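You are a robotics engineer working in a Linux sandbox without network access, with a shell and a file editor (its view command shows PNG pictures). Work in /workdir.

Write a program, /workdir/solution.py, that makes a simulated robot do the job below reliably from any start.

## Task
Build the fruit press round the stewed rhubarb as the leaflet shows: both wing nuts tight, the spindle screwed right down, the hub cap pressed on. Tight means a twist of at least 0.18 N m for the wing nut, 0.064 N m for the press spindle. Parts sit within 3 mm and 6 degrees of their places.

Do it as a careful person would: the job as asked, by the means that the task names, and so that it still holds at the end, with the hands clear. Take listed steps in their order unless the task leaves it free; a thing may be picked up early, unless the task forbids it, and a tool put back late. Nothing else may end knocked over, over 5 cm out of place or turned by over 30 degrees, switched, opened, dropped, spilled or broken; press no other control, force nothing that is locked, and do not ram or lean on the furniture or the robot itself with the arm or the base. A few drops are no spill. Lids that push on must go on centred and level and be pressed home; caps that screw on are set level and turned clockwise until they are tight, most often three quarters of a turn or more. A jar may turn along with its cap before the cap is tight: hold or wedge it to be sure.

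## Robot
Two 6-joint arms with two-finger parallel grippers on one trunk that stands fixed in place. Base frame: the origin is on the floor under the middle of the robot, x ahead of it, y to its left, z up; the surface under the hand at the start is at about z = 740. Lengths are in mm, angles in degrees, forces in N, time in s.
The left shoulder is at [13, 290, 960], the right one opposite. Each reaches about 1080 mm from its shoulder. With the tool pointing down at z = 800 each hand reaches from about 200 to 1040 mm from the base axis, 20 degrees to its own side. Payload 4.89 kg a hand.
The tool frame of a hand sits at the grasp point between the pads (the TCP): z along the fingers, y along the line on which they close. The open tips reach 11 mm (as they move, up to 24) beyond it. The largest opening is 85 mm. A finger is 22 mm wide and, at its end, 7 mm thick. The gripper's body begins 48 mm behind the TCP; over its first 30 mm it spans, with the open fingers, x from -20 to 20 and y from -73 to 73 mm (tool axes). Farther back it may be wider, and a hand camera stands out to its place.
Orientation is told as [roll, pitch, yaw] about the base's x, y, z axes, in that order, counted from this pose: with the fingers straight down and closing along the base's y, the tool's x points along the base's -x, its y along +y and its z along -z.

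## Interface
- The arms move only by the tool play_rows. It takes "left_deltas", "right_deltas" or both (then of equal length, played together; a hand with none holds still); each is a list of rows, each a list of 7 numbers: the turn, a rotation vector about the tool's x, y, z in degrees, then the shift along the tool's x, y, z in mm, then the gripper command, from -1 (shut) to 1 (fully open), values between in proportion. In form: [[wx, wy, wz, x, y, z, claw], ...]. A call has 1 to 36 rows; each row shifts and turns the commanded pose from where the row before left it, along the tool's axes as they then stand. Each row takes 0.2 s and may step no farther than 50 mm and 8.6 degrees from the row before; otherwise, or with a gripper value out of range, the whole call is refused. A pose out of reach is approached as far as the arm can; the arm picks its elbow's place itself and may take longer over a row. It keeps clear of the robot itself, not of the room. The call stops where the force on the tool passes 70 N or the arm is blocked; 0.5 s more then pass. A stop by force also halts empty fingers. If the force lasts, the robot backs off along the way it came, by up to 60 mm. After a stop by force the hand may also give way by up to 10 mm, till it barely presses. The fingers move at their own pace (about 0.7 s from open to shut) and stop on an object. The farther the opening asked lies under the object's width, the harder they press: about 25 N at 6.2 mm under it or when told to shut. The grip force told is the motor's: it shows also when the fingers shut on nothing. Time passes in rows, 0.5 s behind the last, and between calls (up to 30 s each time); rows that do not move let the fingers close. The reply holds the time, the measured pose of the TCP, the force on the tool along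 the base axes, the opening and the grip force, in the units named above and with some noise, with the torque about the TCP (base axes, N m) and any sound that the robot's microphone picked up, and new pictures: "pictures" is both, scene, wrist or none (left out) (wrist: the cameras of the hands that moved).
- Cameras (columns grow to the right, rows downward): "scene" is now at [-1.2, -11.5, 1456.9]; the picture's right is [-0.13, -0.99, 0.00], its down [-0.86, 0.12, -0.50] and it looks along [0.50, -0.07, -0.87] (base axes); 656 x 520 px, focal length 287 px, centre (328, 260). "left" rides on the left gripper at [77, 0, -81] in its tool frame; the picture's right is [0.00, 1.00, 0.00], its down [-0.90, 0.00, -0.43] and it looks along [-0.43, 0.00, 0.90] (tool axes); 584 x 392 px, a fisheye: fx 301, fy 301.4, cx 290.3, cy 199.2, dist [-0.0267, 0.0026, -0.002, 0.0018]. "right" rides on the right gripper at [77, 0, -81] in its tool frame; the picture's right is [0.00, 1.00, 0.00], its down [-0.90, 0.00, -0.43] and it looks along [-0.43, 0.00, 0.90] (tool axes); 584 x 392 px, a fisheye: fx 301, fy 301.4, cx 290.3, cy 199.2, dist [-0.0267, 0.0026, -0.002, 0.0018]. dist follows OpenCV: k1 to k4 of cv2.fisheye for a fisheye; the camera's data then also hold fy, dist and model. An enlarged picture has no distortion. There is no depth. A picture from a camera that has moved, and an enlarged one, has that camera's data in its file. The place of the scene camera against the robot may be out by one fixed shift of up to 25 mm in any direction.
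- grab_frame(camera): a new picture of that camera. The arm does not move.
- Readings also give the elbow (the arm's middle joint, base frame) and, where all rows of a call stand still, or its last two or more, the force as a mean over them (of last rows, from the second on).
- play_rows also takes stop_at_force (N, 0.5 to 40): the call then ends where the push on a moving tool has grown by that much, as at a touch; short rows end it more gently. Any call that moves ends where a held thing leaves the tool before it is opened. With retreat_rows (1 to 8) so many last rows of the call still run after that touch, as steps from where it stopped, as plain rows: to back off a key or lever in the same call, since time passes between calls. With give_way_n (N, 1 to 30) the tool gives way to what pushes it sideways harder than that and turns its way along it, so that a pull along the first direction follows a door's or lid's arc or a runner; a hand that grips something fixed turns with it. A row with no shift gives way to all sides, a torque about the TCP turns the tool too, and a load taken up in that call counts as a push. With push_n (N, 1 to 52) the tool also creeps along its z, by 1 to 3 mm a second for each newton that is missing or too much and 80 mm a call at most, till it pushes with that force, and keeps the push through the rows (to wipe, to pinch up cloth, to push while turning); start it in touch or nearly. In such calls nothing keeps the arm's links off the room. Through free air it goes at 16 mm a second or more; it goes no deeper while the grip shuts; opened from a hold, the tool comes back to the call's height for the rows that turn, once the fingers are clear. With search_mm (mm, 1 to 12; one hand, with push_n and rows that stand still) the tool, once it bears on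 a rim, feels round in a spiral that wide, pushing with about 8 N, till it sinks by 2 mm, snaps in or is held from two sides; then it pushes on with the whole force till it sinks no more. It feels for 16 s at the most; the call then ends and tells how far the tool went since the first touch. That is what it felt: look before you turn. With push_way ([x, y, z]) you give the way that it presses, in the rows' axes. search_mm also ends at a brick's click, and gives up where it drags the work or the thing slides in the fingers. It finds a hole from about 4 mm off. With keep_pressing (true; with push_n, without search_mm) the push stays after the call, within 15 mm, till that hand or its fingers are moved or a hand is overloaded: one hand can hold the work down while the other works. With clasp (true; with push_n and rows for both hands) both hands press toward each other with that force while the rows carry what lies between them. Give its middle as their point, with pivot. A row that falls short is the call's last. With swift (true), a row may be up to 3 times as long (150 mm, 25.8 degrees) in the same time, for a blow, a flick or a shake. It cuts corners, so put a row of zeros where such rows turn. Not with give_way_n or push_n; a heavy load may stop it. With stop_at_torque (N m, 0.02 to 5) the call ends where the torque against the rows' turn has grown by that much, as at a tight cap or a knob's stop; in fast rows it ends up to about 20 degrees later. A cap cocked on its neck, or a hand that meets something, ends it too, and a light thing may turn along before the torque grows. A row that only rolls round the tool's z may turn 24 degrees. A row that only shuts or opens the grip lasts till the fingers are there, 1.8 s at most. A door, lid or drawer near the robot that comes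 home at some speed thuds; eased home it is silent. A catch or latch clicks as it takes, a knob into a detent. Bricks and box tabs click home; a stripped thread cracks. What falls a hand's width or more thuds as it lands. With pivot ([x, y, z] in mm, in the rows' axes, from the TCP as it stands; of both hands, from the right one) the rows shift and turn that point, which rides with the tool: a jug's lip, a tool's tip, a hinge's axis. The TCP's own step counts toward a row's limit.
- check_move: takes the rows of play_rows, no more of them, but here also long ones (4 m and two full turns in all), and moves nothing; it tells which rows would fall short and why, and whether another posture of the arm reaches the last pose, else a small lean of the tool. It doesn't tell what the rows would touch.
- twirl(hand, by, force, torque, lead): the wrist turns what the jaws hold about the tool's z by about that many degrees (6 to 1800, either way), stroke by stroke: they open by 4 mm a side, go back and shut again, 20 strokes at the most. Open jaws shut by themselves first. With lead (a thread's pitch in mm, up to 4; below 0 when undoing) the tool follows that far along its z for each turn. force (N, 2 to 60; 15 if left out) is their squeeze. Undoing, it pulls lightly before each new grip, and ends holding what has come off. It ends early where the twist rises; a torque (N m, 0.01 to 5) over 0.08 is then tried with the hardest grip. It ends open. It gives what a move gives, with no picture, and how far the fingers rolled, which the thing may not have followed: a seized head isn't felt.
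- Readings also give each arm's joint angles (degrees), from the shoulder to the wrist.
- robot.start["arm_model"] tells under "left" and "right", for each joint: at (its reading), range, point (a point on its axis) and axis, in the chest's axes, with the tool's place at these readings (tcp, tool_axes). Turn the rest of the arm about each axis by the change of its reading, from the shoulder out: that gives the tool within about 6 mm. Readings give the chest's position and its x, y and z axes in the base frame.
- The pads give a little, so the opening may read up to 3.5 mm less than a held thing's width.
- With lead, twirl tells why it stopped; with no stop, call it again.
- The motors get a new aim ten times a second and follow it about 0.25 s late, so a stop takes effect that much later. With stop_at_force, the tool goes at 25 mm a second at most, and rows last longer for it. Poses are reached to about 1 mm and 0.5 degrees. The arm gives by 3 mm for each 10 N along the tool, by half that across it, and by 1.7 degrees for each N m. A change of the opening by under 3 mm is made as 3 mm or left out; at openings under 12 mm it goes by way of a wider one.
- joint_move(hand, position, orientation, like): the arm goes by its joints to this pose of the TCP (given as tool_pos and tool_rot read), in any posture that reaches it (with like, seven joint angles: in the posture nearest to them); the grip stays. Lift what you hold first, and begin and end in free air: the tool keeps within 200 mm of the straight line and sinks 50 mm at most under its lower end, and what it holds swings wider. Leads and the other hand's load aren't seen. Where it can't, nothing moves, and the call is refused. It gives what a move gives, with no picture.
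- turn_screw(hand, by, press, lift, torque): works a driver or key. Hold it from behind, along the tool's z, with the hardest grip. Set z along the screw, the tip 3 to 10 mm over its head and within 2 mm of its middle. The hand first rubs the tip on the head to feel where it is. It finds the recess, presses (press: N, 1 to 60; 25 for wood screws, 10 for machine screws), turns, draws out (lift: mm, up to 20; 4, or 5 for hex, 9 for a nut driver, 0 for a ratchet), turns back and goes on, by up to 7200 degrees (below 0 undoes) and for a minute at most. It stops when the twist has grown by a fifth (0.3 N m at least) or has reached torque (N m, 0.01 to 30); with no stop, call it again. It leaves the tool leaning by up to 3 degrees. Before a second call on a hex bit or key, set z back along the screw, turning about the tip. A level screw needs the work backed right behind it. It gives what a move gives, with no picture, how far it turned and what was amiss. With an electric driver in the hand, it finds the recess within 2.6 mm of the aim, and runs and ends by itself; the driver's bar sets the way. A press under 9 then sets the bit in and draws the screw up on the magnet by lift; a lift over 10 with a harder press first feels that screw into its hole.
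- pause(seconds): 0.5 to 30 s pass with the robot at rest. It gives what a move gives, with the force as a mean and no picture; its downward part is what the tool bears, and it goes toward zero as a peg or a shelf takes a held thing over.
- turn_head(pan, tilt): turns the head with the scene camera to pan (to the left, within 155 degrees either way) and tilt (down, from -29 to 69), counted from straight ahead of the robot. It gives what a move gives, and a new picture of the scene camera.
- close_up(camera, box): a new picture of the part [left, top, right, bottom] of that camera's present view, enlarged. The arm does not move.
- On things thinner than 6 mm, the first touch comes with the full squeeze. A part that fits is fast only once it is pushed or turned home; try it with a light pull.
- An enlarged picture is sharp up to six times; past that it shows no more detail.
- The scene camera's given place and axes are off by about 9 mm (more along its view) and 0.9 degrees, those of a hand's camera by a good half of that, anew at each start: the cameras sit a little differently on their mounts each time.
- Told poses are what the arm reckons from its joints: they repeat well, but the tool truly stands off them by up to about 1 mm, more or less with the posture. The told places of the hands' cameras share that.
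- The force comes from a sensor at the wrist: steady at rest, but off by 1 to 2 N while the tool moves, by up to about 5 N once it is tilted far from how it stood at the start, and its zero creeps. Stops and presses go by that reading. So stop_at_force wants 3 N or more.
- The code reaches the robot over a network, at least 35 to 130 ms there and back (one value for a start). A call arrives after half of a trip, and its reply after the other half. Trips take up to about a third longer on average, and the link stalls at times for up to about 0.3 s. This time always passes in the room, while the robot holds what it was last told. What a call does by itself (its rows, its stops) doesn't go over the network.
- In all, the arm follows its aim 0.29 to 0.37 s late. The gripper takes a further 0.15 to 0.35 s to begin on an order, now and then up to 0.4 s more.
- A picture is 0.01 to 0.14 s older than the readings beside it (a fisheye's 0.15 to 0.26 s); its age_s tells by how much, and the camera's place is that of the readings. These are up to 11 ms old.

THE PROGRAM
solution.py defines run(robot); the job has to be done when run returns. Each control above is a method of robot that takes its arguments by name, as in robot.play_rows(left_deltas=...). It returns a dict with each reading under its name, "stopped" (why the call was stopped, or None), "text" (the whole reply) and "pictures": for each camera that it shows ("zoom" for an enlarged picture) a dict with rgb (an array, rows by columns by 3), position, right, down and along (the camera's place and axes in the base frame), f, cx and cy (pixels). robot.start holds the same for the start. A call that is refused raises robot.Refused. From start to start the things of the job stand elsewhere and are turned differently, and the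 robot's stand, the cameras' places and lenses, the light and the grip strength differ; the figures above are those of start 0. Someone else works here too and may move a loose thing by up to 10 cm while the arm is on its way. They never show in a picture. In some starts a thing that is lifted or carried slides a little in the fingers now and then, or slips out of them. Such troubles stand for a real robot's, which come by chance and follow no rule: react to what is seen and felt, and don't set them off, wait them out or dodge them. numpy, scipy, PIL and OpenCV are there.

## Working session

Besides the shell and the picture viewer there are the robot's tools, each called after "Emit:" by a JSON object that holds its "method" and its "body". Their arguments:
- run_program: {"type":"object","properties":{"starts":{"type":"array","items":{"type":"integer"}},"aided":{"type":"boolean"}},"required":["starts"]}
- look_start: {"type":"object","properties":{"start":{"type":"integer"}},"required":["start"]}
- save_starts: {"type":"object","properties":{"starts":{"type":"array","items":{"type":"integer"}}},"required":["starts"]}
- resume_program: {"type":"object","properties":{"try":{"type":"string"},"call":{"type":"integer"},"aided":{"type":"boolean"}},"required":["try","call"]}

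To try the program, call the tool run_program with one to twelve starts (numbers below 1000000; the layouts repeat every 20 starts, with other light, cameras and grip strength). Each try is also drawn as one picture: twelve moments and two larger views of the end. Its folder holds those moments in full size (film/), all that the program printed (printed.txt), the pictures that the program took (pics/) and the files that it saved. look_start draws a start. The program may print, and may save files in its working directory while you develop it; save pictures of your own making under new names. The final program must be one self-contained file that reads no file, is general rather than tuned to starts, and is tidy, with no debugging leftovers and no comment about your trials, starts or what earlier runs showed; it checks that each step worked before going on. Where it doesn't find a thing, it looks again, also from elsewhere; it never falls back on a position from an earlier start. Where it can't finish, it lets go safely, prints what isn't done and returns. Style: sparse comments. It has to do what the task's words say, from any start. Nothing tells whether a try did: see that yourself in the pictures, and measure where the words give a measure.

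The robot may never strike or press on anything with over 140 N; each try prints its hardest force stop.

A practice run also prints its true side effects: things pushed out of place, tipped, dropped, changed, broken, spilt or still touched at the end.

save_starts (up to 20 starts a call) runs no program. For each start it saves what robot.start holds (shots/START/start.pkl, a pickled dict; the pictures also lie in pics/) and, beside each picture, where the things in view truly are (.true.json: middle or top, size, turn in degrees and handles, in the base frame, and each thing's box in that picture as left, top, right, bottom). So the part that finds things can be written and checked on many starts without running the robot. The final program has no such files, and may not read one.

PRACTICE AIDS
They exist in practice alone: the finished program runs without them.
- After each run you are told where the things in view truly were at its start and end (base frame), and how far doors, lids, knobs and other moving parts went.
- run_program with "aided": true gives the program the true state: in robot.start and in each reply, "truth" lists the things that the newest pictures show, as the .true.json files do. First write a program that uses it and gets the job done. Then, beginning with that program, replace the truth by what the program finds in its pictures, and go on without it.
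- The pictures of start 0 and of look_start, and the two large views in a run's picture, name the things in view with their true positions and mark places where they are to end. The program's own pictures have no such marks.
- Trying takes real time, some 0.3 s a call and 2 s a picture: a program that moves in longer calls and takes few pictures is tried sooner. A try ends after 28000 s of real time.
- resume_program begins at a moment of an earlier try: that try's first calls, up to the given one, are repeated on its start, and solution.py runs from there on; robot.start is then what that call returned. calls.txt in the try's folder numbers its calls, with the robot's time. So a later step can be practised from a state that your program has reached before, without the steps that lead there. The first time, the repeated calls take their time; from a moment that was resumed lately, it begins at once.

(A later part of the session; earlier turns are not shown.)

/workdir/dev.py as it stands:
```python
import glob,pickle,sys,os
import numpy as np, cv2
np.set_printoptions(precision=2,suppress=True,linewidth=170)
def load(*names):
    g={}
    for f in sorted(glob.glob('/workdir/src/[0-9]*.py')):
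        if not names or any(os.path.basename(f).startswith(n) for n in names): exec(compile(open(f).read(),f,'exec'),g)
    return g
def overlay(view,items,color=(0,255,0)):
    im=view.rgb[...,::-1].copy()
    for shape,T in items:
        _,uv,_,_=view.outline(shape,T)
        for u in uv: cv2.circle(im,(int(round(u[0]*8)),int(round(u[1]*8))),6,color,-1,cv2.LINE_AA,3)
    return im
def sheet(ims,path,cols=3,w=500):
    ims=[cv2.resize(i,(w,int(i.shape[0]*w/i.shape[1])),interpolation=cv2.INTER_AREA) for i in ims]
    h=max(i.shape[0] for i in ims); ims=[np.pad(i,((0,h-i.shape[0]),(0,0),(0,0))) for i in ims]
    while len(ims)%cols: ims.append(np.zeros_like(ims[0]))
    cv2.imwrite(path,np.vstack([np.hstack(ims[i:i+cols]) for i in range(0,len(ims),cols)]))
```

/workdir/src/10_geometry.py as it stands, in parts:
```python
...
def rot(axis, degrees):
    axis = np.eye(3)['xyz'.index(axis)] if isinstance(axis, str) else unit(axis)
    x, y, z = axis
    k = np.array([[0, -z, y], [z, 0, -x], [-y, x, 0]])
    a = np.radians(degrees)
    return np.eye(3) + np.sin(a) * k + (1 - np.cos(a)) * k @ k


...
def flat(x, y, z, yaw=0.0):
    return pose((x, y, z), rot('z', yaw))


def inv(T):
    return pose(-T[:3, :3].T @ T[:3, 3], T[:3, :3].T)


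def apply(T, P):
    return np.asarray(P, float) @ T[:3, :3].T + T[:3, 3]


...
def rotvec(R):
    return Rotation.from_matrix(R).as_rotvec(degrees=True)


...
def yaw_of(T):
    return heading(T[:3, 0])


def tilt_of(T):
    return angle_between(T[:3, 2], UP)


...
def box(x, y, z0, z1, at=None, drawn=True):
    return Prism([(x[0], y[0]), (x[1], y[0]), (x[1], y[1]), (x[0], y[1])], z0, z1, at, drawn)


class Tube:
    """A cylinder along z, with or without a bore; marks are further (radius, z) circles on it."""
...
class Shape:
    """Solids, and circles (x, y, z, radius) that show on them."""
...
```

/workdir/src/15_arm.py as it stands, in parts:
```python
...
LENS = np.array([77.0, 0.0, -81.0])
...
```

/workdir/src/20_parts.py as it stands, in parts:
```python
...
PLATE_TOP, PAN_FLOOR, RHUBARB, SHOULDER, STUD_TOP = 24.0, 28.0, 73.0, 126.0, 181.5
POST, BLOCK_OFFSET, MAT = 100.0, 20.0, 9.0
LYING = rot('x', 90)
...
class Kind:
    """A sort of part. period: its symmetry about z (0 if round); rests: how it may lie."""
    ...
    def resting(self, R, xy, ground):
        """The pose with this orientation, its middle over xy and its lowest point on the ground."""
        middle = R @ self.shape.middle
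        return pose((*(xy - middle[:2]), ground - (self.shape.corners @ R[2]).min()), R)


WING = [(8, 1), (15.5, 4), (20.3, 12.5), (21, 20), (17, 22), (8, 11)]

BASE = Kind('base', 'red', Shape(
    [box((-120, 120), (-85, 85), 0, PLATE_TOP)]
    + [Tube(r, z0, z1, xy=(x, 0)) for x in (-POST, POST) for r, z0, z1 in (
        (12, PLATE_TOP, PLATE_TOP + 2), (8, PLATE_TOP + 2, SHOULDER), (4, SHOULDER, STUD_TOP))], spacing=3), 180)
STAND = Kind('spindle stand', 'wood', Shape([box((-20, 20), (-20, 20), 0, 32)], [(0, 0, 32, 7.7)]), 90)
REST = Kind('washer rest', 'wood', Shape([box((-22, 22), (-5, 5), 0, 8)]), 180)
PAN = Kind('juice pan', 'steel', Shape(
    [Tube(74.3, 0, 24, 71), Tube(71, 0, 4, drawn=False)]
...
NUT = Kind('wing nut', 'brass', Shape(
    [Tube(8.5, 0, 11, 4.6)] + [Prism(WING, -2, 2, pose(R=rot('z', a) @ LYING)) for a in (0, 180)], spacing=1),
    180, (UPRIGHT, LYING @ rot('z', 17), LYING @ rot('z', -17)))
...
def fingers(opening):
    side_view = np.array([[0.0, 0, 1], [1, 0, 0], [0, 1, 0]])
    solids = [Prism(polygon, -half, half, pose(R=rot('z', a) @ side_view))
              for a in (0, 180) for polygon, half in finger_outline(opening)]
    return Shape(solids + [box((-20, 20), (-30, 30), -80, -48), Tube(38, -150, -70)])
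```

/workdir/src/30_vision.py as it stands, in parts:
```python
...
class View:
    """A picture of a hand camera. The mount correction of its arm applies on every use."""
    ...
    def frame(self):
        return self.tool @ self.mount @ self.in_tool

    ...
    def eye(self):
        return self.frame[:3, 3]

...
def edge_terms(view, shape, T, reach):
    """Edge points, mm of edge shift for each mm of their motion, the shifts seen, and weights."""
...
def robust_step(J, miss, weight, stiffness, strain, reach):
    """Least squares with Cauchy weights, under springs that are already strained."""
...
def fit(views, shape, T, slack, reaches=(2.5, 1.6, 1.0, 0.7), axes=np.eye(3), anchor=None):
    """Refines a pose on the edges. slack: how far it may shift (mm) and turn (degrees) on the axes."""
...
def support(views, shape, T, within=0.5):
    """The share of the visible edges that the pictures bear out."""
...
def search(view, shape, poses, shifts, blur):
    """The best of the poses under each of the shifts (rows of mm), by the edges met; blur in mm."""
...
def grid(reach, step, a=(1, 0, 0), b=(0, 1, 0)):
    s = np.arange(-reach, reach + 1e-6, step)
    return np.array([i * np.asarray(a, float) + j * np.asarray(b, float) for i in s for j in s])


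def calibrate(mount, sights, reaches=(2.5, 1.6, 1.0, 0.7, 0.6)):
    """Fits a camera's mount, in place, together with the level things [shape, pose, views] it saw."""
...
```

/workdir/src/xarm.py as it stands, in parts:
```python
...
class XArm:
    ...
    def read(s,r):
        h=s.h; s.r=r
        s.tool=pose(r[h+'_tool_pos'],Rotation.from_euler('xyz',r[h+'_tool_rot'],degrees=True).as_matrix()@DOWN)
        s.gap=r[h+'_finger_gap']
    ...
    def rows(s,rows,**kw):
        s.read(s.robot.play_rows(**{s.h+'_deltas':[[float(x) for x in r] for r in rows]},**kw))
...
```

```bash
cd /workdir; for d in runs/014_*; do echo "$d $(grep -E '^(survey|wall|moved|skip|Trace)' $d/log.txt | cut -c1-60| tr '\n' ' ')"; grep -E '^(VARIANT|grip|lifted)' $d/log.txt | sed -E 's/^(grip|lifted).*err \[(.*)\] F \[.*, (.*)\] T.*gap ([0-9.]+) ([0-9.]+).*/\1 Fz \3 gap \4 f \5/' | tr '\n' '|' | sed 's/VARIANT/\n  /g' | cut -c1-200; echo; done
```

```text
runs/014_start22 survey 29.583112478256226 wall 29.583231210708618 sim 30.3 1798954661.9382203 

runs/014_start23 survey 30.178342819213867 wall 105.97836780548096 sim 79.7 1798954754.5578039 

   roll 0.0 slope 16.12906011248136|grip Fz 3.3 gap 44.5 f 0.3|grip Fz 5.8 gap 40.8 f 22.8|lifted Fz -0.3 gap 40.8 f 23.2|grip Fz -0.4 gap 40.8 f 23.1|grip Fz 0.3 gap 52.5 f 0.0|
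   roll 0.0 slope 16.929564277850513|grip Fz 2.6 gap 44.8 f 0.6|grip Fz 3.6 gap 40.8 f 22.8|lifted Fz -0.2 gap 40.8 f 23.1|grip Fz -0.3 gap 40.8 f 23.3|grip Fz 1.0 gap 52.5 f 0.1|

runs/014_start24 survey 29.20890712738037 wall 104.15898060798645 sim 81.3 1798954721.783948 

   roll 0.0 slope 16.477157992695457|grip Fz 3.0 gap 44.4 f 0.2|grip Fz 4.3 gap 40.8 f 29.3|lifted Fz -0.1 gap 40.8 f 29.9|grip Fz -0.1 gap 40.8 f 29.4|grip Fz 0.4 gap 52.0 f 0.1|
   roll -8.0 slope -16.95565876497758|grip Fz 2.9 gap 44.8 f 1.5|grip Fz 0.7 gap 39.6 f 0.1|lifted Fz -0.8 gap 39.6 f 0.1|grip Fz 0.3 gap 52.4 f 0.0|

runs/014_start25 survey 27.963579654693604 wall 94.37850546836853 sim 80.7 1798954725.9173822 

   roll 8.0 slope 15.496204681765995|grip Fz 1.5 gap 44.4 f 0.8|grip Fz 4.0 gap 39.6 f 1.5|lifted Fz 0.6 gap 39.2 f 0.0|grip Fz 0.3 gap 52.4 f 0.1|
   roll -8.0 slope -16.536173801867044|grip Fz 1.7 gap 44.4 f 0.0|grip Fz 3.3 gap 42.0 f 16.9|lifted Fz -0.2 gap 42.0 f 20.5|grip Fz -0.5 gap 42.0 f 40.2|grip Fz 0.6 gap 51.9 f 0.1|

runs/014_start26 survey 28.30903124809265 wall 92.98885297775269 sim 74.9 1798954743.0987344 

   roll 8.0 slope 16.245780796478993|grip Fz 1.9 gap 44.6 f 0.5|grip Fz 2.6 gap 41.6 f 17.5|lifted Fz -0.1 gap 41.6 f 18.0|grip Fz -0.4 gap 41.6 f 24.1|grip Fz 0.3 gap 52.5 f 0.1|
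   roll 8.0 slope 16.10935597740617|grip Fz 0.7 gap 44.6 f 0.8|grip Fz 2.3 gap 39.6 f 0.1|lifted Fz -0.9 gap 39.3 f 0.1|grip Fz -0.1 gap 52.5 f 0.1|

runs/014_start27 survey 27.636985063552856 wall 58.82069206237793 sim 52.1 1798954676.194534 

   roll -8.0 slope -16.97216162569871|grip Fz 1.2 gap 44.4 f 1.0|grip Fz 2.7 gap 40.0 f 1.5|lifted Fz -1.0 gap 39.6 f 0.0|grip Fz 0.4 gap 52.4 f 0.0|

runs/014_start28 survey 28.223490238189697 wall 92.39660334587097 sim 72.2 1798954741.7053137 

   roll 15.0 slope 17.099370288991356|grip Fz -0.3 gap 44.3 f 0.0|grip Fz -0.4 gap 42.1 f 17.7|lifted Fz -1.1 gap 42.1 f 17.7|grip Fz -0.8 gap 42.1 f 36.8|grip Fz -0.3 gap 52.9 f 0.1|
   roll -8.0 slope -16.556980700454293|grip Fz 2.8 gap 44.8 f 0.5|grip Fz 4.9 gap 39.2 f 2.4|lifted Fz -0.6 gap 38.9 f 0.0|grip Fz -0.7 gap 51.6 f 0.0|

runs/014_start30 survey 29.874285221099854 wall 105.11030411720276 sim 80.8 1798954722.5094252 

   roll -15.0 slope -16.58934921625933|grip Fz 3.5 gap 44.3 f 0.2|grip Fz 12.1 gap 37.1 f 3.3|lifted Fz -0.2 gap 39.2 f 0.1|grip Fz 0.4 gap 52.6 f 0.0|
   roll 15.0 slope 17.219504490938466|grip Fz 0.3 gap 44.3 f 1.1|grip Fz 2.6 gap 42.1 f 20.4|lifted Fz 0.4 gap 42.1 f 20.1|grip Fz 0.6 gap 42.1 f 40.3|grip Fz 0.4 gap 51.8 f 0.0|

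runs/014_start31 survey 28.683643341064453 skip wall 35.595752477645874 sim 37.0 1798954653.2312949 

runs/014_start32 survey 30.00697159767151 skip wall 68.61617350578308 sim 62.6 1798954700.938261 

   roll -8.0 slope -16.139567589449744|grip Fz 1.6 gap 44.4 f 0.7|grip Fz 3.4 gap 39.6 f 1.6|lifted Fz -0.1 gap 39.3 f 0.1|grip Fz 0.7 gap 52.4 f 0.1|

runs/014_start33 survey 28.09842348098755 wall 106.5451455116272 sim 78.9 1798954737.1285348 

   roll 15.0 slope 16.253793839648104|grip Fz 0.0 gap 44.5 f 0.8|grip Fz -0.3 gap 39.2 f 0.1|lifted Fz -0.4 gap 39.2 f 0.0|grip Fz -0.1 gap 52.5 f 0.1|
   roll -0.0 slope -16.98268038324668|grip Fz 2.6 gap 44.8 f 1.5|grip Fz 5.6 gap 41.3 f 3.5|lifted Fz 0.1 gap 41.3 f 3.3|grip Fz -0.1 gap 41.3 f 18.9|grip Fz 0.4 gap 52.5 f 0.1|

runs/014_start35 survey 29.469117641448975 wall 99.88619947433472 sim 76.8 1798954749.1974852 

   roll 15.0 slope 16.298128008660296|grip Fz -0.2 gap 44.5 f 0.5|grip Fz -0.6 gap 41.7 f 17.8|lifted Fz -1.3 gap 41.7 f 17.7|grip Fz -1.4 gap 41.7 f 30.3|grip Fz -0.4 gap 52.4 f 0.2|
   roll -8.0 slope -16.80181390470631|grip Fz 1.2 gap 44.5 f 0.0|grip Fz 2.8 gap 42.0 f 17.4|lifted Fz -1.0 gap 42.0 f 18.0|grip Fz -0.8 gap 42.0 f 30.4|grip Fz -0.2 gap 52.4 f 0.1|
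```

```bash
cd /workdir
cat > t_s.py <<'EOF'
from dev import *
ims=[]
for s in (22,23,24,25,26,27,28,30,31,32,33,35):
    S=pickle.load(open(f'runs/014_start{s}/shots.pkl','rb'))
    sv=[x for x in S if x['tag']=='survey']
    ims.append(sv[2]['rgb'][...,::-1].copy())
sheet(ims,'pics/a.png',4,400)
S=pickle.load(open(f'runs/014_start27/shots.pkl','rb'))
sheet([x['rgb'][...,::-1].copy() for x in S[:12]],'pics/b.png',4,400)
EOF
python3 t_s.py
```

```text
(no output)
```

View /workdir/pics/a.png

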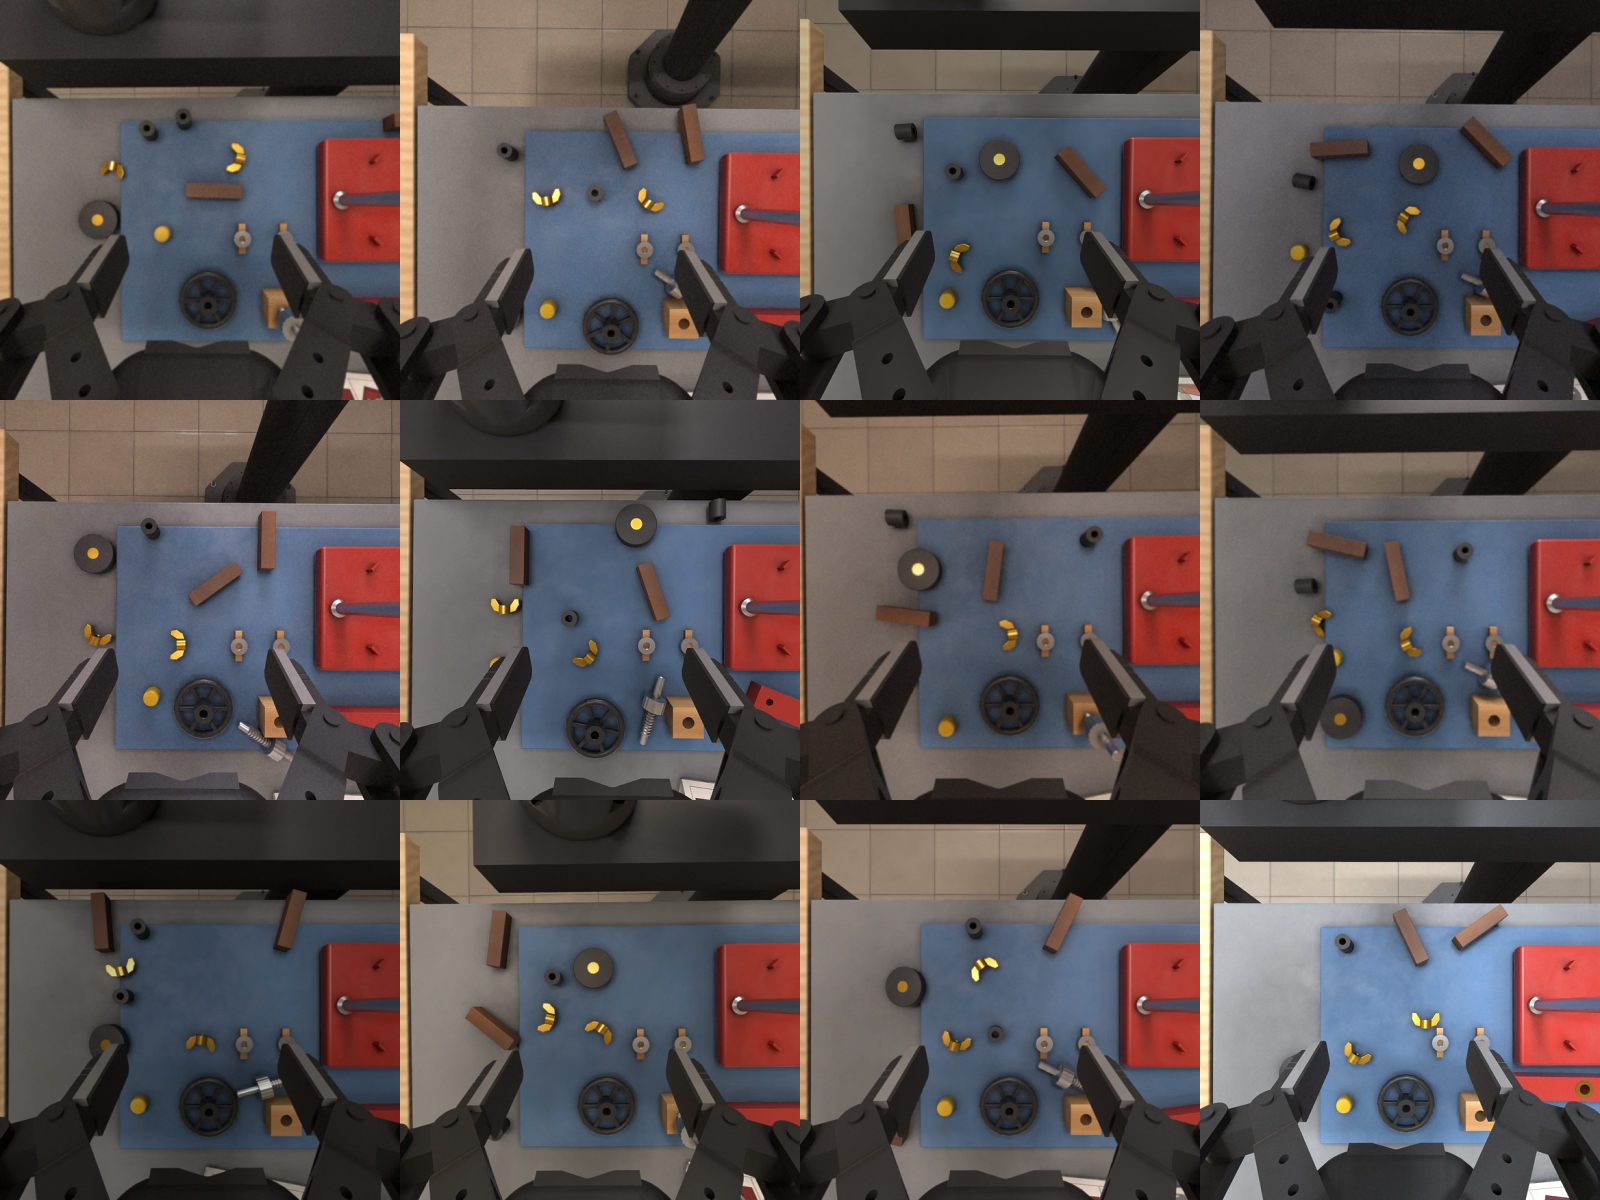

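View /workdir/pics/b.png

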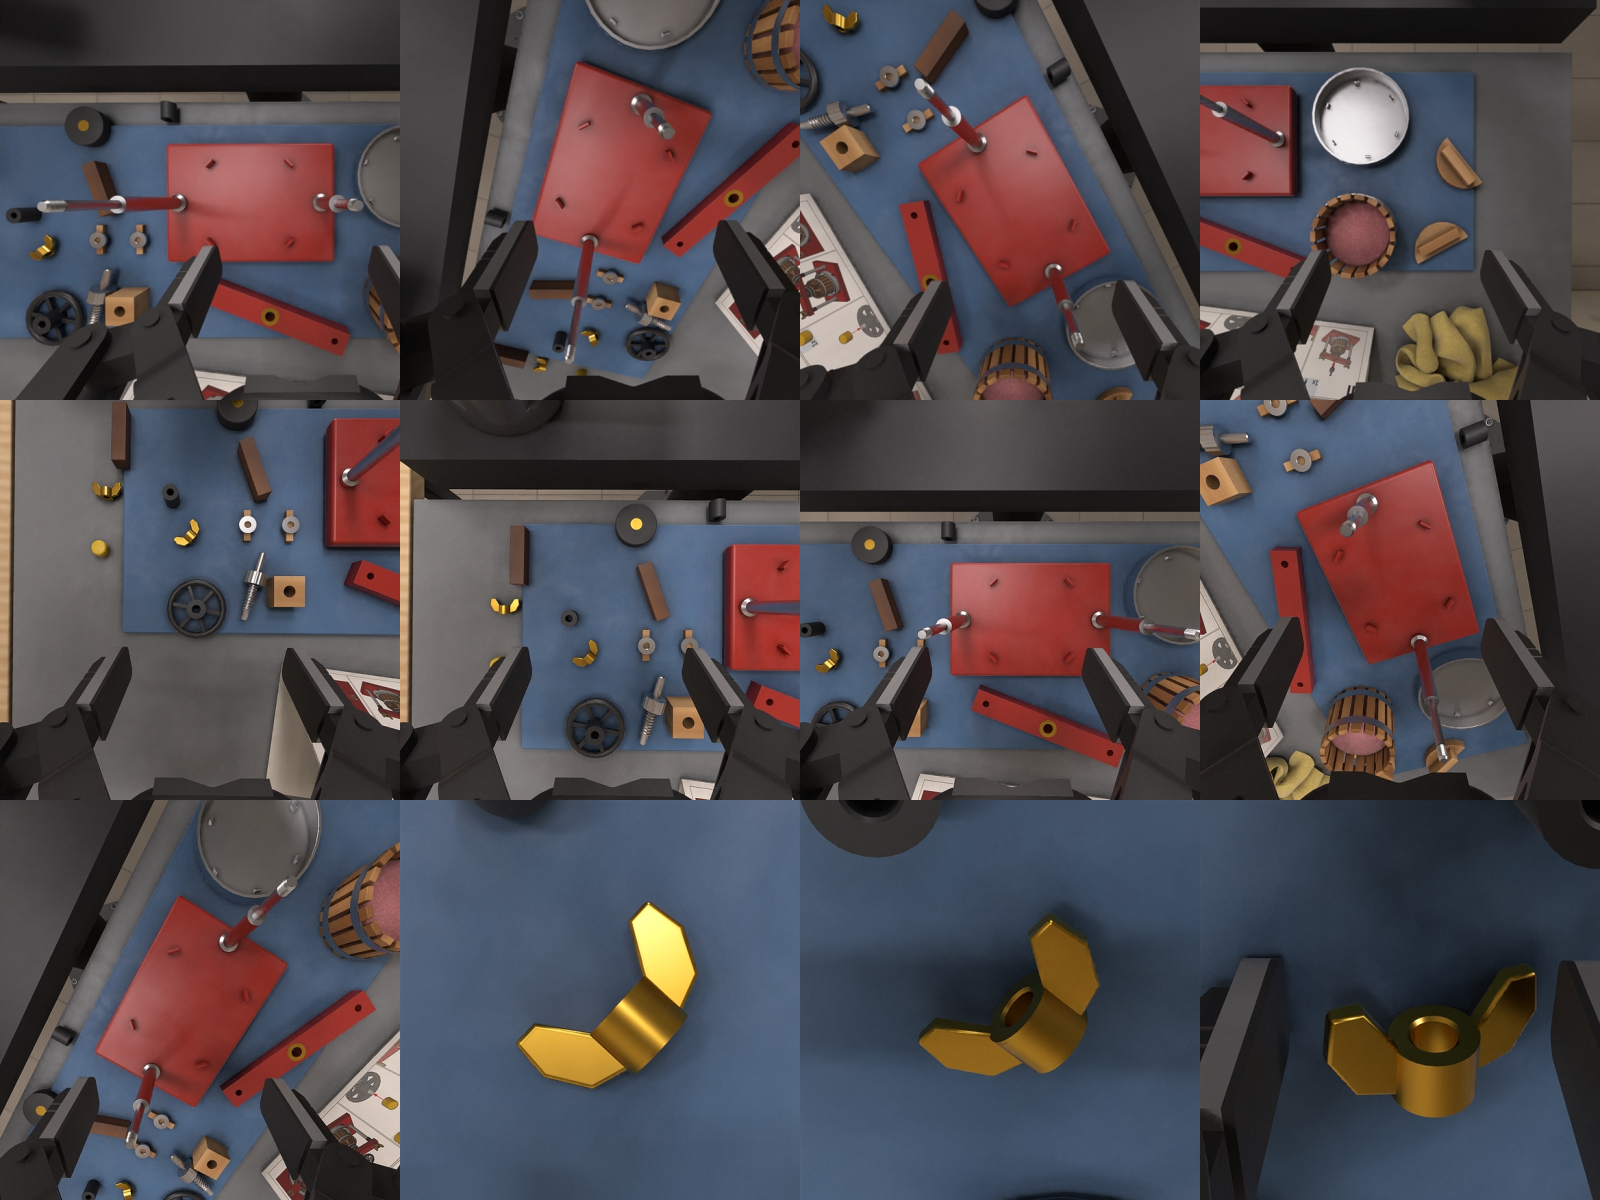

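```bash
cd /workdir; cat > ds.py <<'EOF'
from dev import *
import json
G=load('10','15','20','30','35'); globals().update(G)
STARTS=(22,23,24,25,26,27,28,30,31,32,33,35)
def truth(s):
    th={}
    for c in ('scene','left','right'):
        for t in json.load(open(f'/workdir/shots/{s%20}/pics/000_{c}.true.json'))['things']: th[(t['name'],tuple(t['centre']))]=t
    return list(th.values())
def base_of(s):
    w=[t for t in truth(s) if 'washer' in t['name']]
    return np.array([w[0]['centre'][0]-55,max(t['centre'][1] for t in w)+170,749.])
def views(s):
    S=pickle.load(open(f'/workdir/runs/014_start{s}/shots.pkl','rb')); M={'left':np.eye(4),'right':np.eye(4)}; out=[]
    for x in S:
        v=View(x,x['tool'],M[x['hand']],[(fingers(x['gap']),x['tool'])]); v.tag,v.hand,v.gap=x['tag'],x['hand'],x['gap']; out.append(v)
    return out,M
EOF
cat > t_c.py <<'EOF'
from ds import *
import time
for s in STARTS:
    V,M=views(s); B=base_of(s)
    for h in M:
        vs=[v for v in V if v.hand==h and v.tag=='cal']
        if h=='right': vs.append([v for v in V if v.tag=='survey'][3])
        t=time.time(); sights=[[BASE.shape,flat(*B,90),vs]]
        calibrate(M[h],sights,(8,8,6,6,4,4,3,2.5,1.6,1,.7,.6)); T=sights[0][1]
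        print(s,h,T[:3,3]-B,round(yaw_of(T),2),apply(M[h],LENS)-LENS,rotvec(M[h][:3,:3]),round(support(vs,BASE.shape,T),2),round(time.time()-t,1))
    if s==27:
        ims=[overlay(v,[(BASE.shape,T)]) for v in vs]+[overlay(v,[(fingers(v.gap),v.tool)]) for v in V if v.tag in('touch','lift') and not v.blockers.clear()]
        v=[v for v in V if v.tag=='survey'][2]; v.blockers=[]; ims.append(overlay(v,[(fingers(v.gap),v.tool)]))
        sheet(ims,'pics/a.png',3,540)
EOF
python3 t_c.py
```

```text
22 left [-0.49 -0.13 -4.08] 90.0 [ 0.54 -8.19  1.41] [-0.51  0.47  0.02] 0.87 0.2
22 right [-0.36 -0.16 -2.46] 90.15 [-0.06  2.26 -6.85] [ 0.64 -0.21  0.39] 0.81 0.2
23 left [-1.08 -0.46 -4.39] 89.88 [-0.11 -2.12 -2.19] [ 0.22 -0.43 -0.05] 0.87 0.2
23 right [-0.25 -0.02 -4.66] 90.03 [ 7.37 -1.88 -3.14] [ 0.5   0.12 -0.45] 0.83 0.2
24 left [-0.19 -0.13 -3.04] 90.06 [-0.88  4.02  4.24] [-0.18  0.26  0.04] 0.85 0.2
24 right [-0.29 -0.04 -3.62] 90.08 [-4.08 -3.57 -4.34] [ 0.44 -0.49 -0.18] 0.82 0.2
25 left [-0.08 -0.87 -4.18] 90.16 [-1.97  0.74 10.9 ] [ 0.05 -0.72  0.35] 0.87 0.2
25 right [ 0.26  0.44 -3.47] 90.03 [ 4.92 -5.48 -3.12] [ 0.12  0.33 -0.28] 0.84 0.2
26 left [ 0.04 -0.19 -3.96] 89.84 [-2.72  1.06  1.33] [ 0.23  0.   -0.28] 0.87 0.2
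26 right [ 0.16 -0.21 -4.25] 89.75 [ 3.17  5.14 -0.45] [-0.05  0.52 -0.12] 0.84 0.2
27 left [ 0.52 -0.37 -4.  ] 90.47 [ 1.38 -4.54  4.9 ] [-0.13 -0.24 -0.33] 0.86 0.2
27 right [-0.   -0.44 -3.82] 90.24 [ 1.47 -3.16  2.52] [ 0.57 -0.02 -0.2 ] 0.86 0.2
28 left [ 0.68 -0.1  -6.22] 91.03 [ 7.62  2.58 -5.88] [-0.51  0.32 -0.85] 0.86 0.2
28 right [-0.51  0.65 -3.25] 90.42 [-5.04  1.04  5.94] [ 0.37 -0.22  0.34] 0.82 0.2
30 left [ 0.4  -0.42 -3.56] 90.17 [-5.12 -1.56  3.14] [ 0.16  0.32 -0.33] 0.86 0.2
30 right [ 0.25 -0.49 -3.72] 90.23 [-1.95 -5.81  4.77] [ 0.64 -0.21  0.27] 0.77 0.2
31 left [-0.3   0.17 -4.17] 90.09 [ 2.13 -6.63  2.17] [-0.1  -0.27 -0.37] 0.82 0.2
31 right [-0.19  0.39 -3.3 ] 89.89 [-0.08 -1.27  0.45] [-0.    0.3   0.05] 0.82 0.2
32 left [-0.07  0.52 -4.57] 90.16 [-4.21  2.54  7.29] [ 0.11  0.08 -0.16] 0.86 0.2
32 right [-0.38  0.14 -4.86] 90.04 [ 6.16  4.76 -0.71] [ 0.06 -0.28  0.7 ] 0.84 0.2
33 left [ 0.28  0.   -3.97] 90.45 [-1.96 -2.57 -6.56] [ 0.1   0.23 -0.62] 0.87 0.2
33 right [-0.27  0.49 -4.07] 90.25 [ 1.35 -0.79  0.74] [ 0.21  0.04 -0.08] 0.84 0.2
35 left [-0.27  0.4  -3.78] 90.09 [-1.16  2.23  4.12] [ 0.47 -0.53 -0.15] 0.87 0.2
35 right [ 0.11  0.01 -4.4 ] 90.07 [ 4.19  1.39 -8.1 ] [-0.03  0.32 -0.09] 0.86 0.2
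```

View /workdir/pics/a.png

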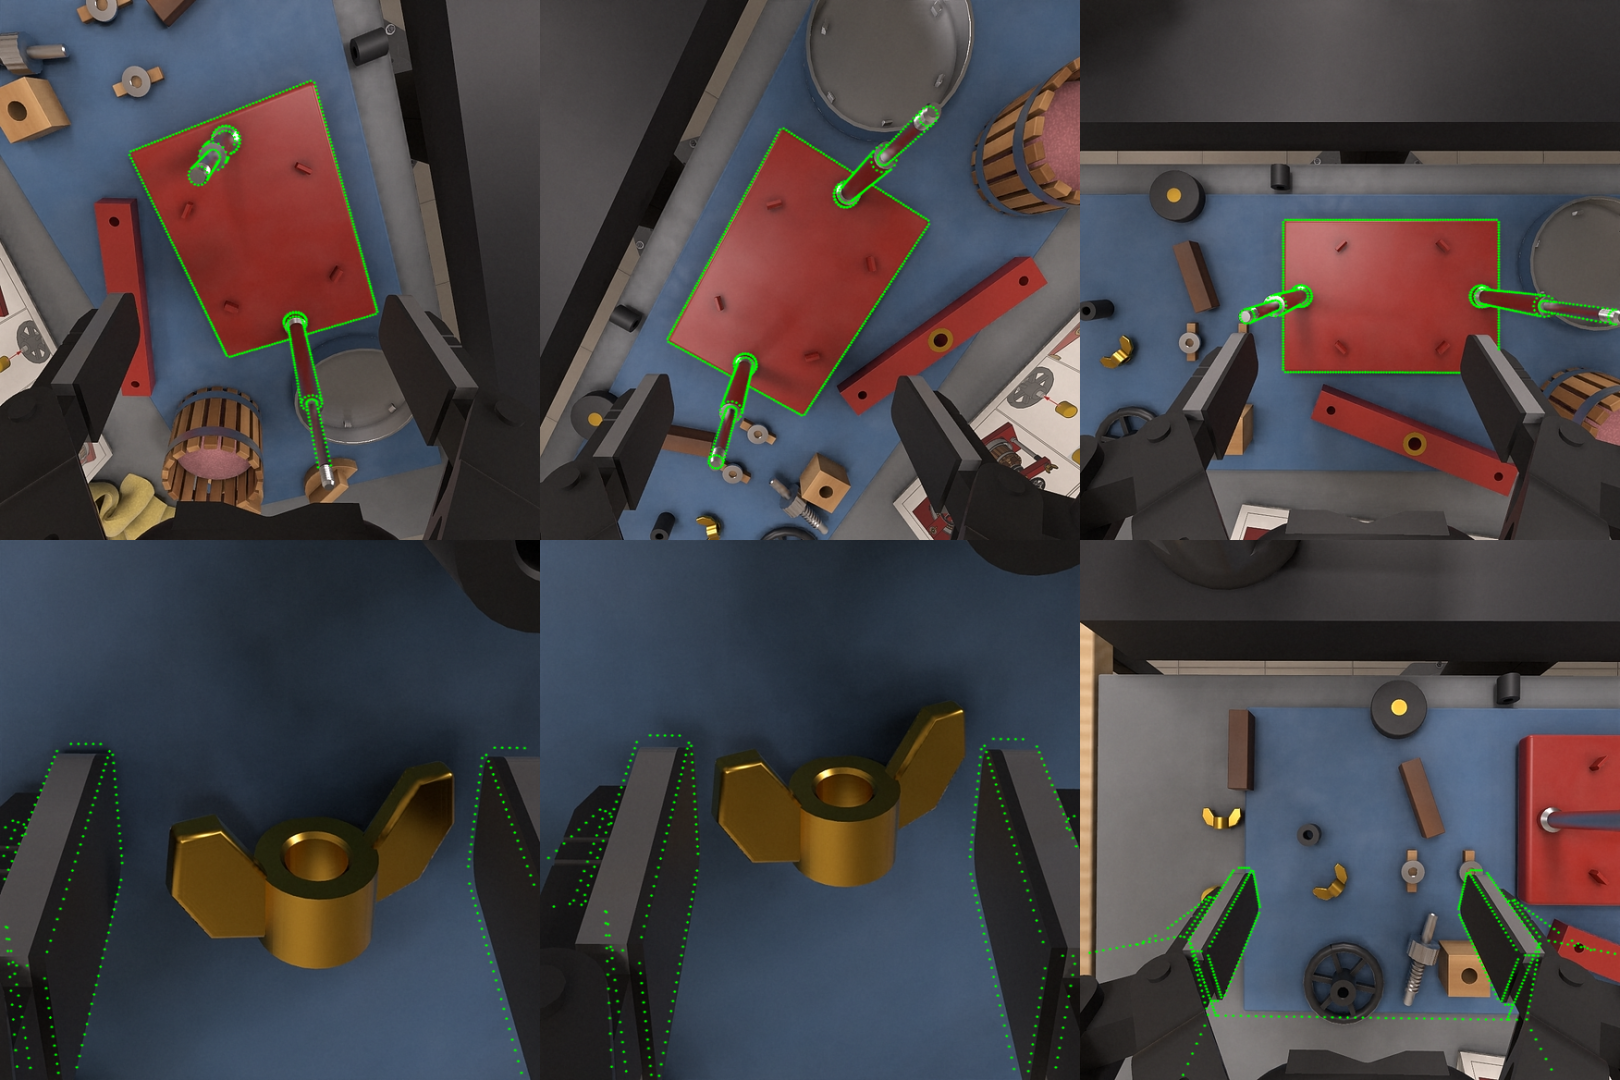

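```bash
cd /workdir; cat > t_c2.py <<'EOF'
from ds import *
p=dict(hx=120,hy=85,pz=21,fr=12,fz=24.5,r=8,cz=28,sz=125.5,sr=4,tz=180.5,px=100,shr=8)
def shape(p):
    so=[box((-p['hx'],p['hx']),(-p['hy'],p['hy']),1,p['pz'])]; ci=[]
    for x in (-p['px'],p['px']):
        so+=[Tube(p['r'],p['cz'],p['sz'],xy=(x,0)),Tube(p['sr'],p['sz'],p['tz'],xy=(x,0))]; ci+=[(x,0,p['fz'],p['fr'])]
    return Shape(so,ci,2.5)
sets=[]
for s in STARTS:
    V,M=views(s); B=base_of(s)
    for h in M:
        vs=[v for v in V if v.hand==h and v.tag=='cal']
        if h=='right': vs.append([v for v in V if v.tag=='survey'][3])
        sets.append((B,M[h],[[shape(p),flat(*B,90),vs]]))
        calibrate(M[h],sets[-1][2],(8,8,6,6,4,4,3,2.5,1.6,1))
for it in range(6):
    sh=shape(p); rows=[]; dz=[]
    for B,M,si in sets:
        si[0][0]=sh; calibrate(M,si,(2,1.5,1,.8)); T=si[0][1]; dz.append(T[:3,3]-B)
        for v in si[0][2]:
            P,pull,miss,w=edge_terms(v,sh,T,1.6); rows.append((apply(inv(T),P),pull@T[:3,:3],miss,w))
    P,pull,miss,w=map(np.concatenate,zip(*rows))
    d=P[:,:2]-np.c_[np.sign(P[:,0])*p['px'],0*P[:,0]]; r=np.linalg.norm(d,axis=1); rad=np.sum(d/r[:,None]*pull[:,:2],1)
    def solve(name,m,cols):
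        J=np.array(cols).T[m]; x=robust_step(J,miss[m],w[m],np.eye(len(cols))*.5,np.zeros(len(cols)),1.2); return x
    near=lambda a,b:np.abs(a-b)<.05
    top=near(P[:,2],p['pz'])&(r>13); ex=near(np.abs(P[:,0]),p['hx'])
    x=solve('plate',top,[ex*np.sign(P[:,0])*pull[:,0],~ex*np.sign(P[:,1])*pull[:,1],pull[:,2]]); p['hx']+=x[0]; p['hy']+=x[1]; p['pz']+=x[2]
    x=solve('fl',near(r,p['fr'])&near(P[:,2],p['fz']),[rad,pull[:,2],np.sign(P[:,0])*pull[:,0]]); p['fr']+=x[0]; p['fz']+=x[1]; fx=x[2]
    x=solve('c',near(r,p['r'])&near(P[:,2],p['cz']),[rad,pull[:,2]]); cz=x
    x=solve('s',near(r,p['r'])&near(P[:,2],p['sz']),[rad,pull[:,2],np.sign(P[:,0])*pull[:,0]]); sx=x
    t=solve('t',near(r,p['sr'])&near(P[:,2],p['tz']),[rad,pull[:,2]])
    a=solve('r',near(r,p['r'])&(P[:,2]>p['cz']+1)&(P[:,2]<p['sz']-1),[rad]); b=solve('r',near(r,p['sr'])&(P[:,2]>p['sz']+1)&(P[:,2]<p['tz']-1),[rad])
    p['cz']+=cz[1]; p['sz']+=sx[1]; p['tz']+=t[1]; p['r']+=a[0]; p['sr']+=b[0]
    m=np.mean(dz,0); print({k:round(float(v),2) for k,v in p.items()},m,np.std(dz,0),round(fx,2),cz,sx,t)
    for k in('pz','fz','cz','sz','tz'): p[k]+=m[2]
    for B,M,si in sets: si[0][1][2,3]-=m[2]
EOF
python3 t_c2.py
```

```text
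{'hx': 120.02, 'hy': 84.97, 'pz': 20.96, 'fr': 12.01, 'fz': 25.11, 'r': 7.45, 'cz': 22.84, 'sz': 126.95, 'sr': 3.83, 'tz': 180.65, 'px': 100.0, 'shr': 8.0} [-0.03 -0.02 -1.39] [0.38 0.37 0.84] 0.18 [-1.45 -5.16] [0.02 1.45 0.1 ] [-0.08  0.15]
{'hx': 120.0, 'hy': 84.95, 'pz': 19.59, 'fr': 12.03, 'fz': 24.65, 'r': 7.43, 'cz': 18.95, 'sz': 125.67, 'sr': 3.79, 'tz': 179.33, 'px': 100.0, 'shr': 8.0} [-0.01  0.   -0.11] [0.37 0.37 0.84] 0.19 [-1.   -2.49] [0.58 0.11 0.05] [0.03 0.08]
{'hx': 119.98, 'hy': 84.94, 'pz': 19.54, 'fr': 12.03, 'fz': 26.94, 'r': 7.43, 'cz': 18.85, 'sz': 125.6, 'sr': 3.77, 'tz': 179.27, 'px': 100.0, 'shr': 8.0} [-0.01  0.   -0.05] [0.37 0.36 0.84] 0.17 [0. 0.] [0.59 0.03 0.03] [0.06 0.04]
{'hx': 119.97, 'hy': 84.93, 'pz': 19.47, 'fr': 11.99, 'fz': 28.66, 'r': 7.43, 'cz': 18.79, 'sz': 125.52, 'sr': 3.77, 'tz': 179.21, 'px': 100.0, 'shr': 8.0} [-0.02 -0.01 -0.  ] [0.37 0.36 0.85] 0.24 [0. 0.] [ 0.6  -0.02  0.02] [ 0.07 -0.  ]
{'hx': 119.95, 'hy': 84.92, 'pz': 19.49, 'fr': 12.02, 'fz': 28.77, 'r': 7.43, 'cz': 18.79, 'sz': 125.51, 'sr': 3.77, 'tz': 179.2, 'px': 100.0, 'shr': 8.0} [-0.01 -0.01 -0.04] [0.38 0.36 0.87] 0.19 [0. 0.] [ 0.59 -0.01  0.01] [ 0.07 -0.01]
{'hx': 119.93, 'hy': 84.9, 'pz': 19.48, 'fr': 12.02, 'fz': 28.78, 'r': 7.43, 'cz': 18.75, 'sz': 125.47, 'sr': 3.76, 'tz': 179.14, 'px': 100.0, 'shr': 8.0} [-0.01 -0.01  0.  ] [0.38 0.36 0.87] 0.18 [0. 0.] [ 0.59 -0.    0.  ] [ 0.08 -0.02]
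```

```bash
cd /workdir; python3 - <<'EOF'
s=open('src/20_parts.py').read()
a=s.index("BASE = Kind("); b=s.index("STAND = ")
s=s[:a]+'''BASE = Kind('base', 'red', Shape(
    [box((-120, 120), (-85, 85), 3, 19.5), box((-115, 115), (-80, 80), 0, PLATE_TOP, drawn=False)]
    + [tube for x in (-POST, POST) for tube in (
        Tube(12, PLATE_TOP, 28.7, xy=(x, 0), drawn=False), Tube(7.5, 19, 125.5, xy=(x, 0), marks=[(8, 125.5)]),
        Tube(3.8, 125, 179.3, xy=(x, 0)))],
    [(x, 0, 28.7, 12) for x in (-POST, POST)], 2.5), 180)
'''+s[b:]
s=s.replace("Tube(7.5, 19, 125.5, xy=(x, 0), marks=[(8, 125.5)])","Tube(7.5, 19, 120, xy=(x, 0), ends=False),\n        Tube(8, 120, 125.6, xy=(x, 0), drawn=False)").replace("[(x, 0, 28.7, 12) for x in (-POST, POST)]","[(x, 0, z, r) for x in (-POST, POST) for z, r in ((28.7, 12), (125.6, 8))]")
s=s.replace(", ends=False","").replace("Tube(7.5, 19, 120,","Tube(7.5, 19, 122,").replace("WING = [(8, 1), (15.5, 4), (20.3, 12.5), (21, 20), (17, 22), (8, 11)]","WING = [(8, 1), (15.5, 4), (20.3, 12.5), (21, 20), (17, 22), (11.5, 16.5), (8, 11)]")
open('src/20_parts.py','w').write(s)
EOF
cat > t_c.py <<'EOF'
from ds import *
import time
ims=[]
for s in STARTS:
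    V,M=views(s); B=base_of(s); h='right'
    vs=[v for v in V if v.hand==h and v.tag=='cal']+[[v for v in V if v.tag=='survey'][3]]
    sights=[[BASE.shape,flat(*B,90),vs]]
    calibrate(M[h],sights,(8,8,6,6,4,4,3,2.5,1.6,1,.7,.6)); T=sights[0][1]
    print(s,T[:3,3]-B,round(yaw_of(T),2),apply(M[h],LENS)-LENS,rotvec(M[h][:3,:3]),round(support(vs,BASE.shape,T),2))
    for i,v in enumerate(V):
        if v.tag=='nut' and V[i-1].tag!='nut':
            c=v.frame[:3,3]+v.frame[:3,2]*170
            t=min([t for t in truth(s) if 'nut' in t['name']],key=lambda t:np.linalg.norm(t['centre']-c)); c=np.array(t['centre']); g=749 if c[2]>752 else 740
            best=[]
            for rest in NUT.rests[1:]:
                T=search(v,NUT.shape,[NUT.resting(rot('z',t['yaw']+a)@rest,c[:2],g) for a in (-6,-3,0,3,6,180)],grid(8,.5),.4)[0][1]
                best.append(fit(V[i:i+2],NUT.shape,T,np.array([3,3,3,4,4,4.])))
            T,sc=max(best,key=lambda b:b[1]); print('    nut',[round(b[1],2) for b in best],apply(T,(0,0,11))-[*c[:2],g+8.5],round(tilt_of(T),1),round(np.degrees(np.arcsin(T[2,0])),1))
            if len(ims)<6: ims+=[overlay(x,[(NUT.shape,T)]) for x in V[i:i+2]]
sheet(ims,'pics/a.png',3,540)
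EOF
python3 t_c.py
```

```text
22 [-0.28 -0.09  1.53] 90.06 [-0.8   1.48 -6.74] [ 0.48 -0.1   0.45] 0.93
23 [-0.15  0.   -0.5 ] 89.95 [ 6.39 -2.72 -3.15] [ 0.35  0.26 -0.45] 0.95
    nut [np.float32(0.71), np.float32(0.67)] [-1.47  0.26  0.22] 91.6 10.4
    nut [np.float32(0.82), np.float32(0.6)] [-1.68  1.62 -0.44] 91.2 17.8
24 [-0.22  0.04  0.57] 90.08 [-4.99 -4.41 -4.33] [ 0.31 -0.35 -0.24] 0.94
    nut [np.float32(0.66), np.float32(0.68)] [-0.29  0.96  1.75] 86.5 -11.3
    nut [np.float32(0.67), np.float32(0.71)] [-0.09 -0.72 -0.63] 92.2 -13.7
25 [0.29 0.47 0.85] 89.98 [ 4.27 -5.86 -3.2 ] [ 0.05  0.43 -0.26] 0.95
    nut [np.float32(0.72), np.float32(0.7)] [ 0.52  0.46 -0.32] 92.2 12.3
    nut [np.float32(0.56), np.float32(0.78)] [-1.45 -1.04 -0.32] 95.6 -17.1
26 [ 0.2  -0.15 -0.29] 89.68 [ 2.43  4.5  -0.17] [-0.17  0.62 -0.11] 0.95
    nut [np.float32(0.77), np.float32(0.58)] [0.19 0.2  0.2 ] 94.5 17.3
    nut [np.float32(0.76), np.float32(0.66)] [-0.55  0.16  0.18] 90.0 10.9
27 [ 0.01 -0.4   0.39] 90.19 [ 0.76 -3.74  2.61] [ 0.47  0.08 -0.22] 0.97
    nut [np.float32(0.69), np.float32(0.68)] [-0.72 -1.24 -0.19] 90.0 13.2
28 [-0.43  0.72  1.06] 90.35 [-5.76  0.35  5.84] [ 0.23 -0.1   0.38] 0.95
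    nut [np.float32(0.58), np.float32(0.6)] [-0.15  0.23 -0.08] 89.2 -14.2
    nut [np.float32(0.65), np.float32(0.68)] [ 0.5  -0.27 -1.07] 95.3 -13.5
30 [ 0.3  -0.43  0.43] 90.22 [-2.52 -6.35  4.84] [ 0.55 -0.13  0.25] 0.9
    nut [np.float32(0.7), np.float32(0.67)] [ 0.54 -0.82 -0.46] 91.9 10.2
    nut [np.float32(0.77), np.float32(0.62)] [-0.03  0.95 -0.69] 89.2 17.5
31 [-0.12  0.47  0.94] 89.82 [-0.88 -2.07  0.42] [-0.16  0.43  0.06] 0.94
    nut [np.float32(0.66), np.float32(0.62)] [0.86 0.29 1.44] 85.6 11.6
32 [-0.32  0.16 -0.72] 89.91 [ 5.46  4.36 -0.64] [-0.04 -0.17  0.77] 0.96
    nut [np.float32(0.76), np.float32(0.67)] [ 0.41 -0.35  0.7 ] 83.8 9.8
33 [-0.23  0.52  0.22] 90.24 [ 0.66 -1.69  0.73] [ 0.05  0.14 -0.1 ] 0.96
    nut [np.float32(0.67), np.float32(0.79)] [0.49 0.85 1.4 ] 84.9 -11.5
    nut [np.float32(0.53), np.float32(0.72)] [-1.58 -2.33 -0.6 ] 92.6 -17.8
35 [ 0.13  0.07 -0.28] 90.05 [ 3.48  0.77 -8.  ] [-0.14  0.42 -0.08] 0.97
    nut [np.float32(0.73), np.float32(0.72)] [-1.05 -0.4   0.24] 89.6 12.7
    nut [np.float32(0.57), np.float32(0.72)] [-1.92 -2.17 -0.95] 93.3 -17.4
```

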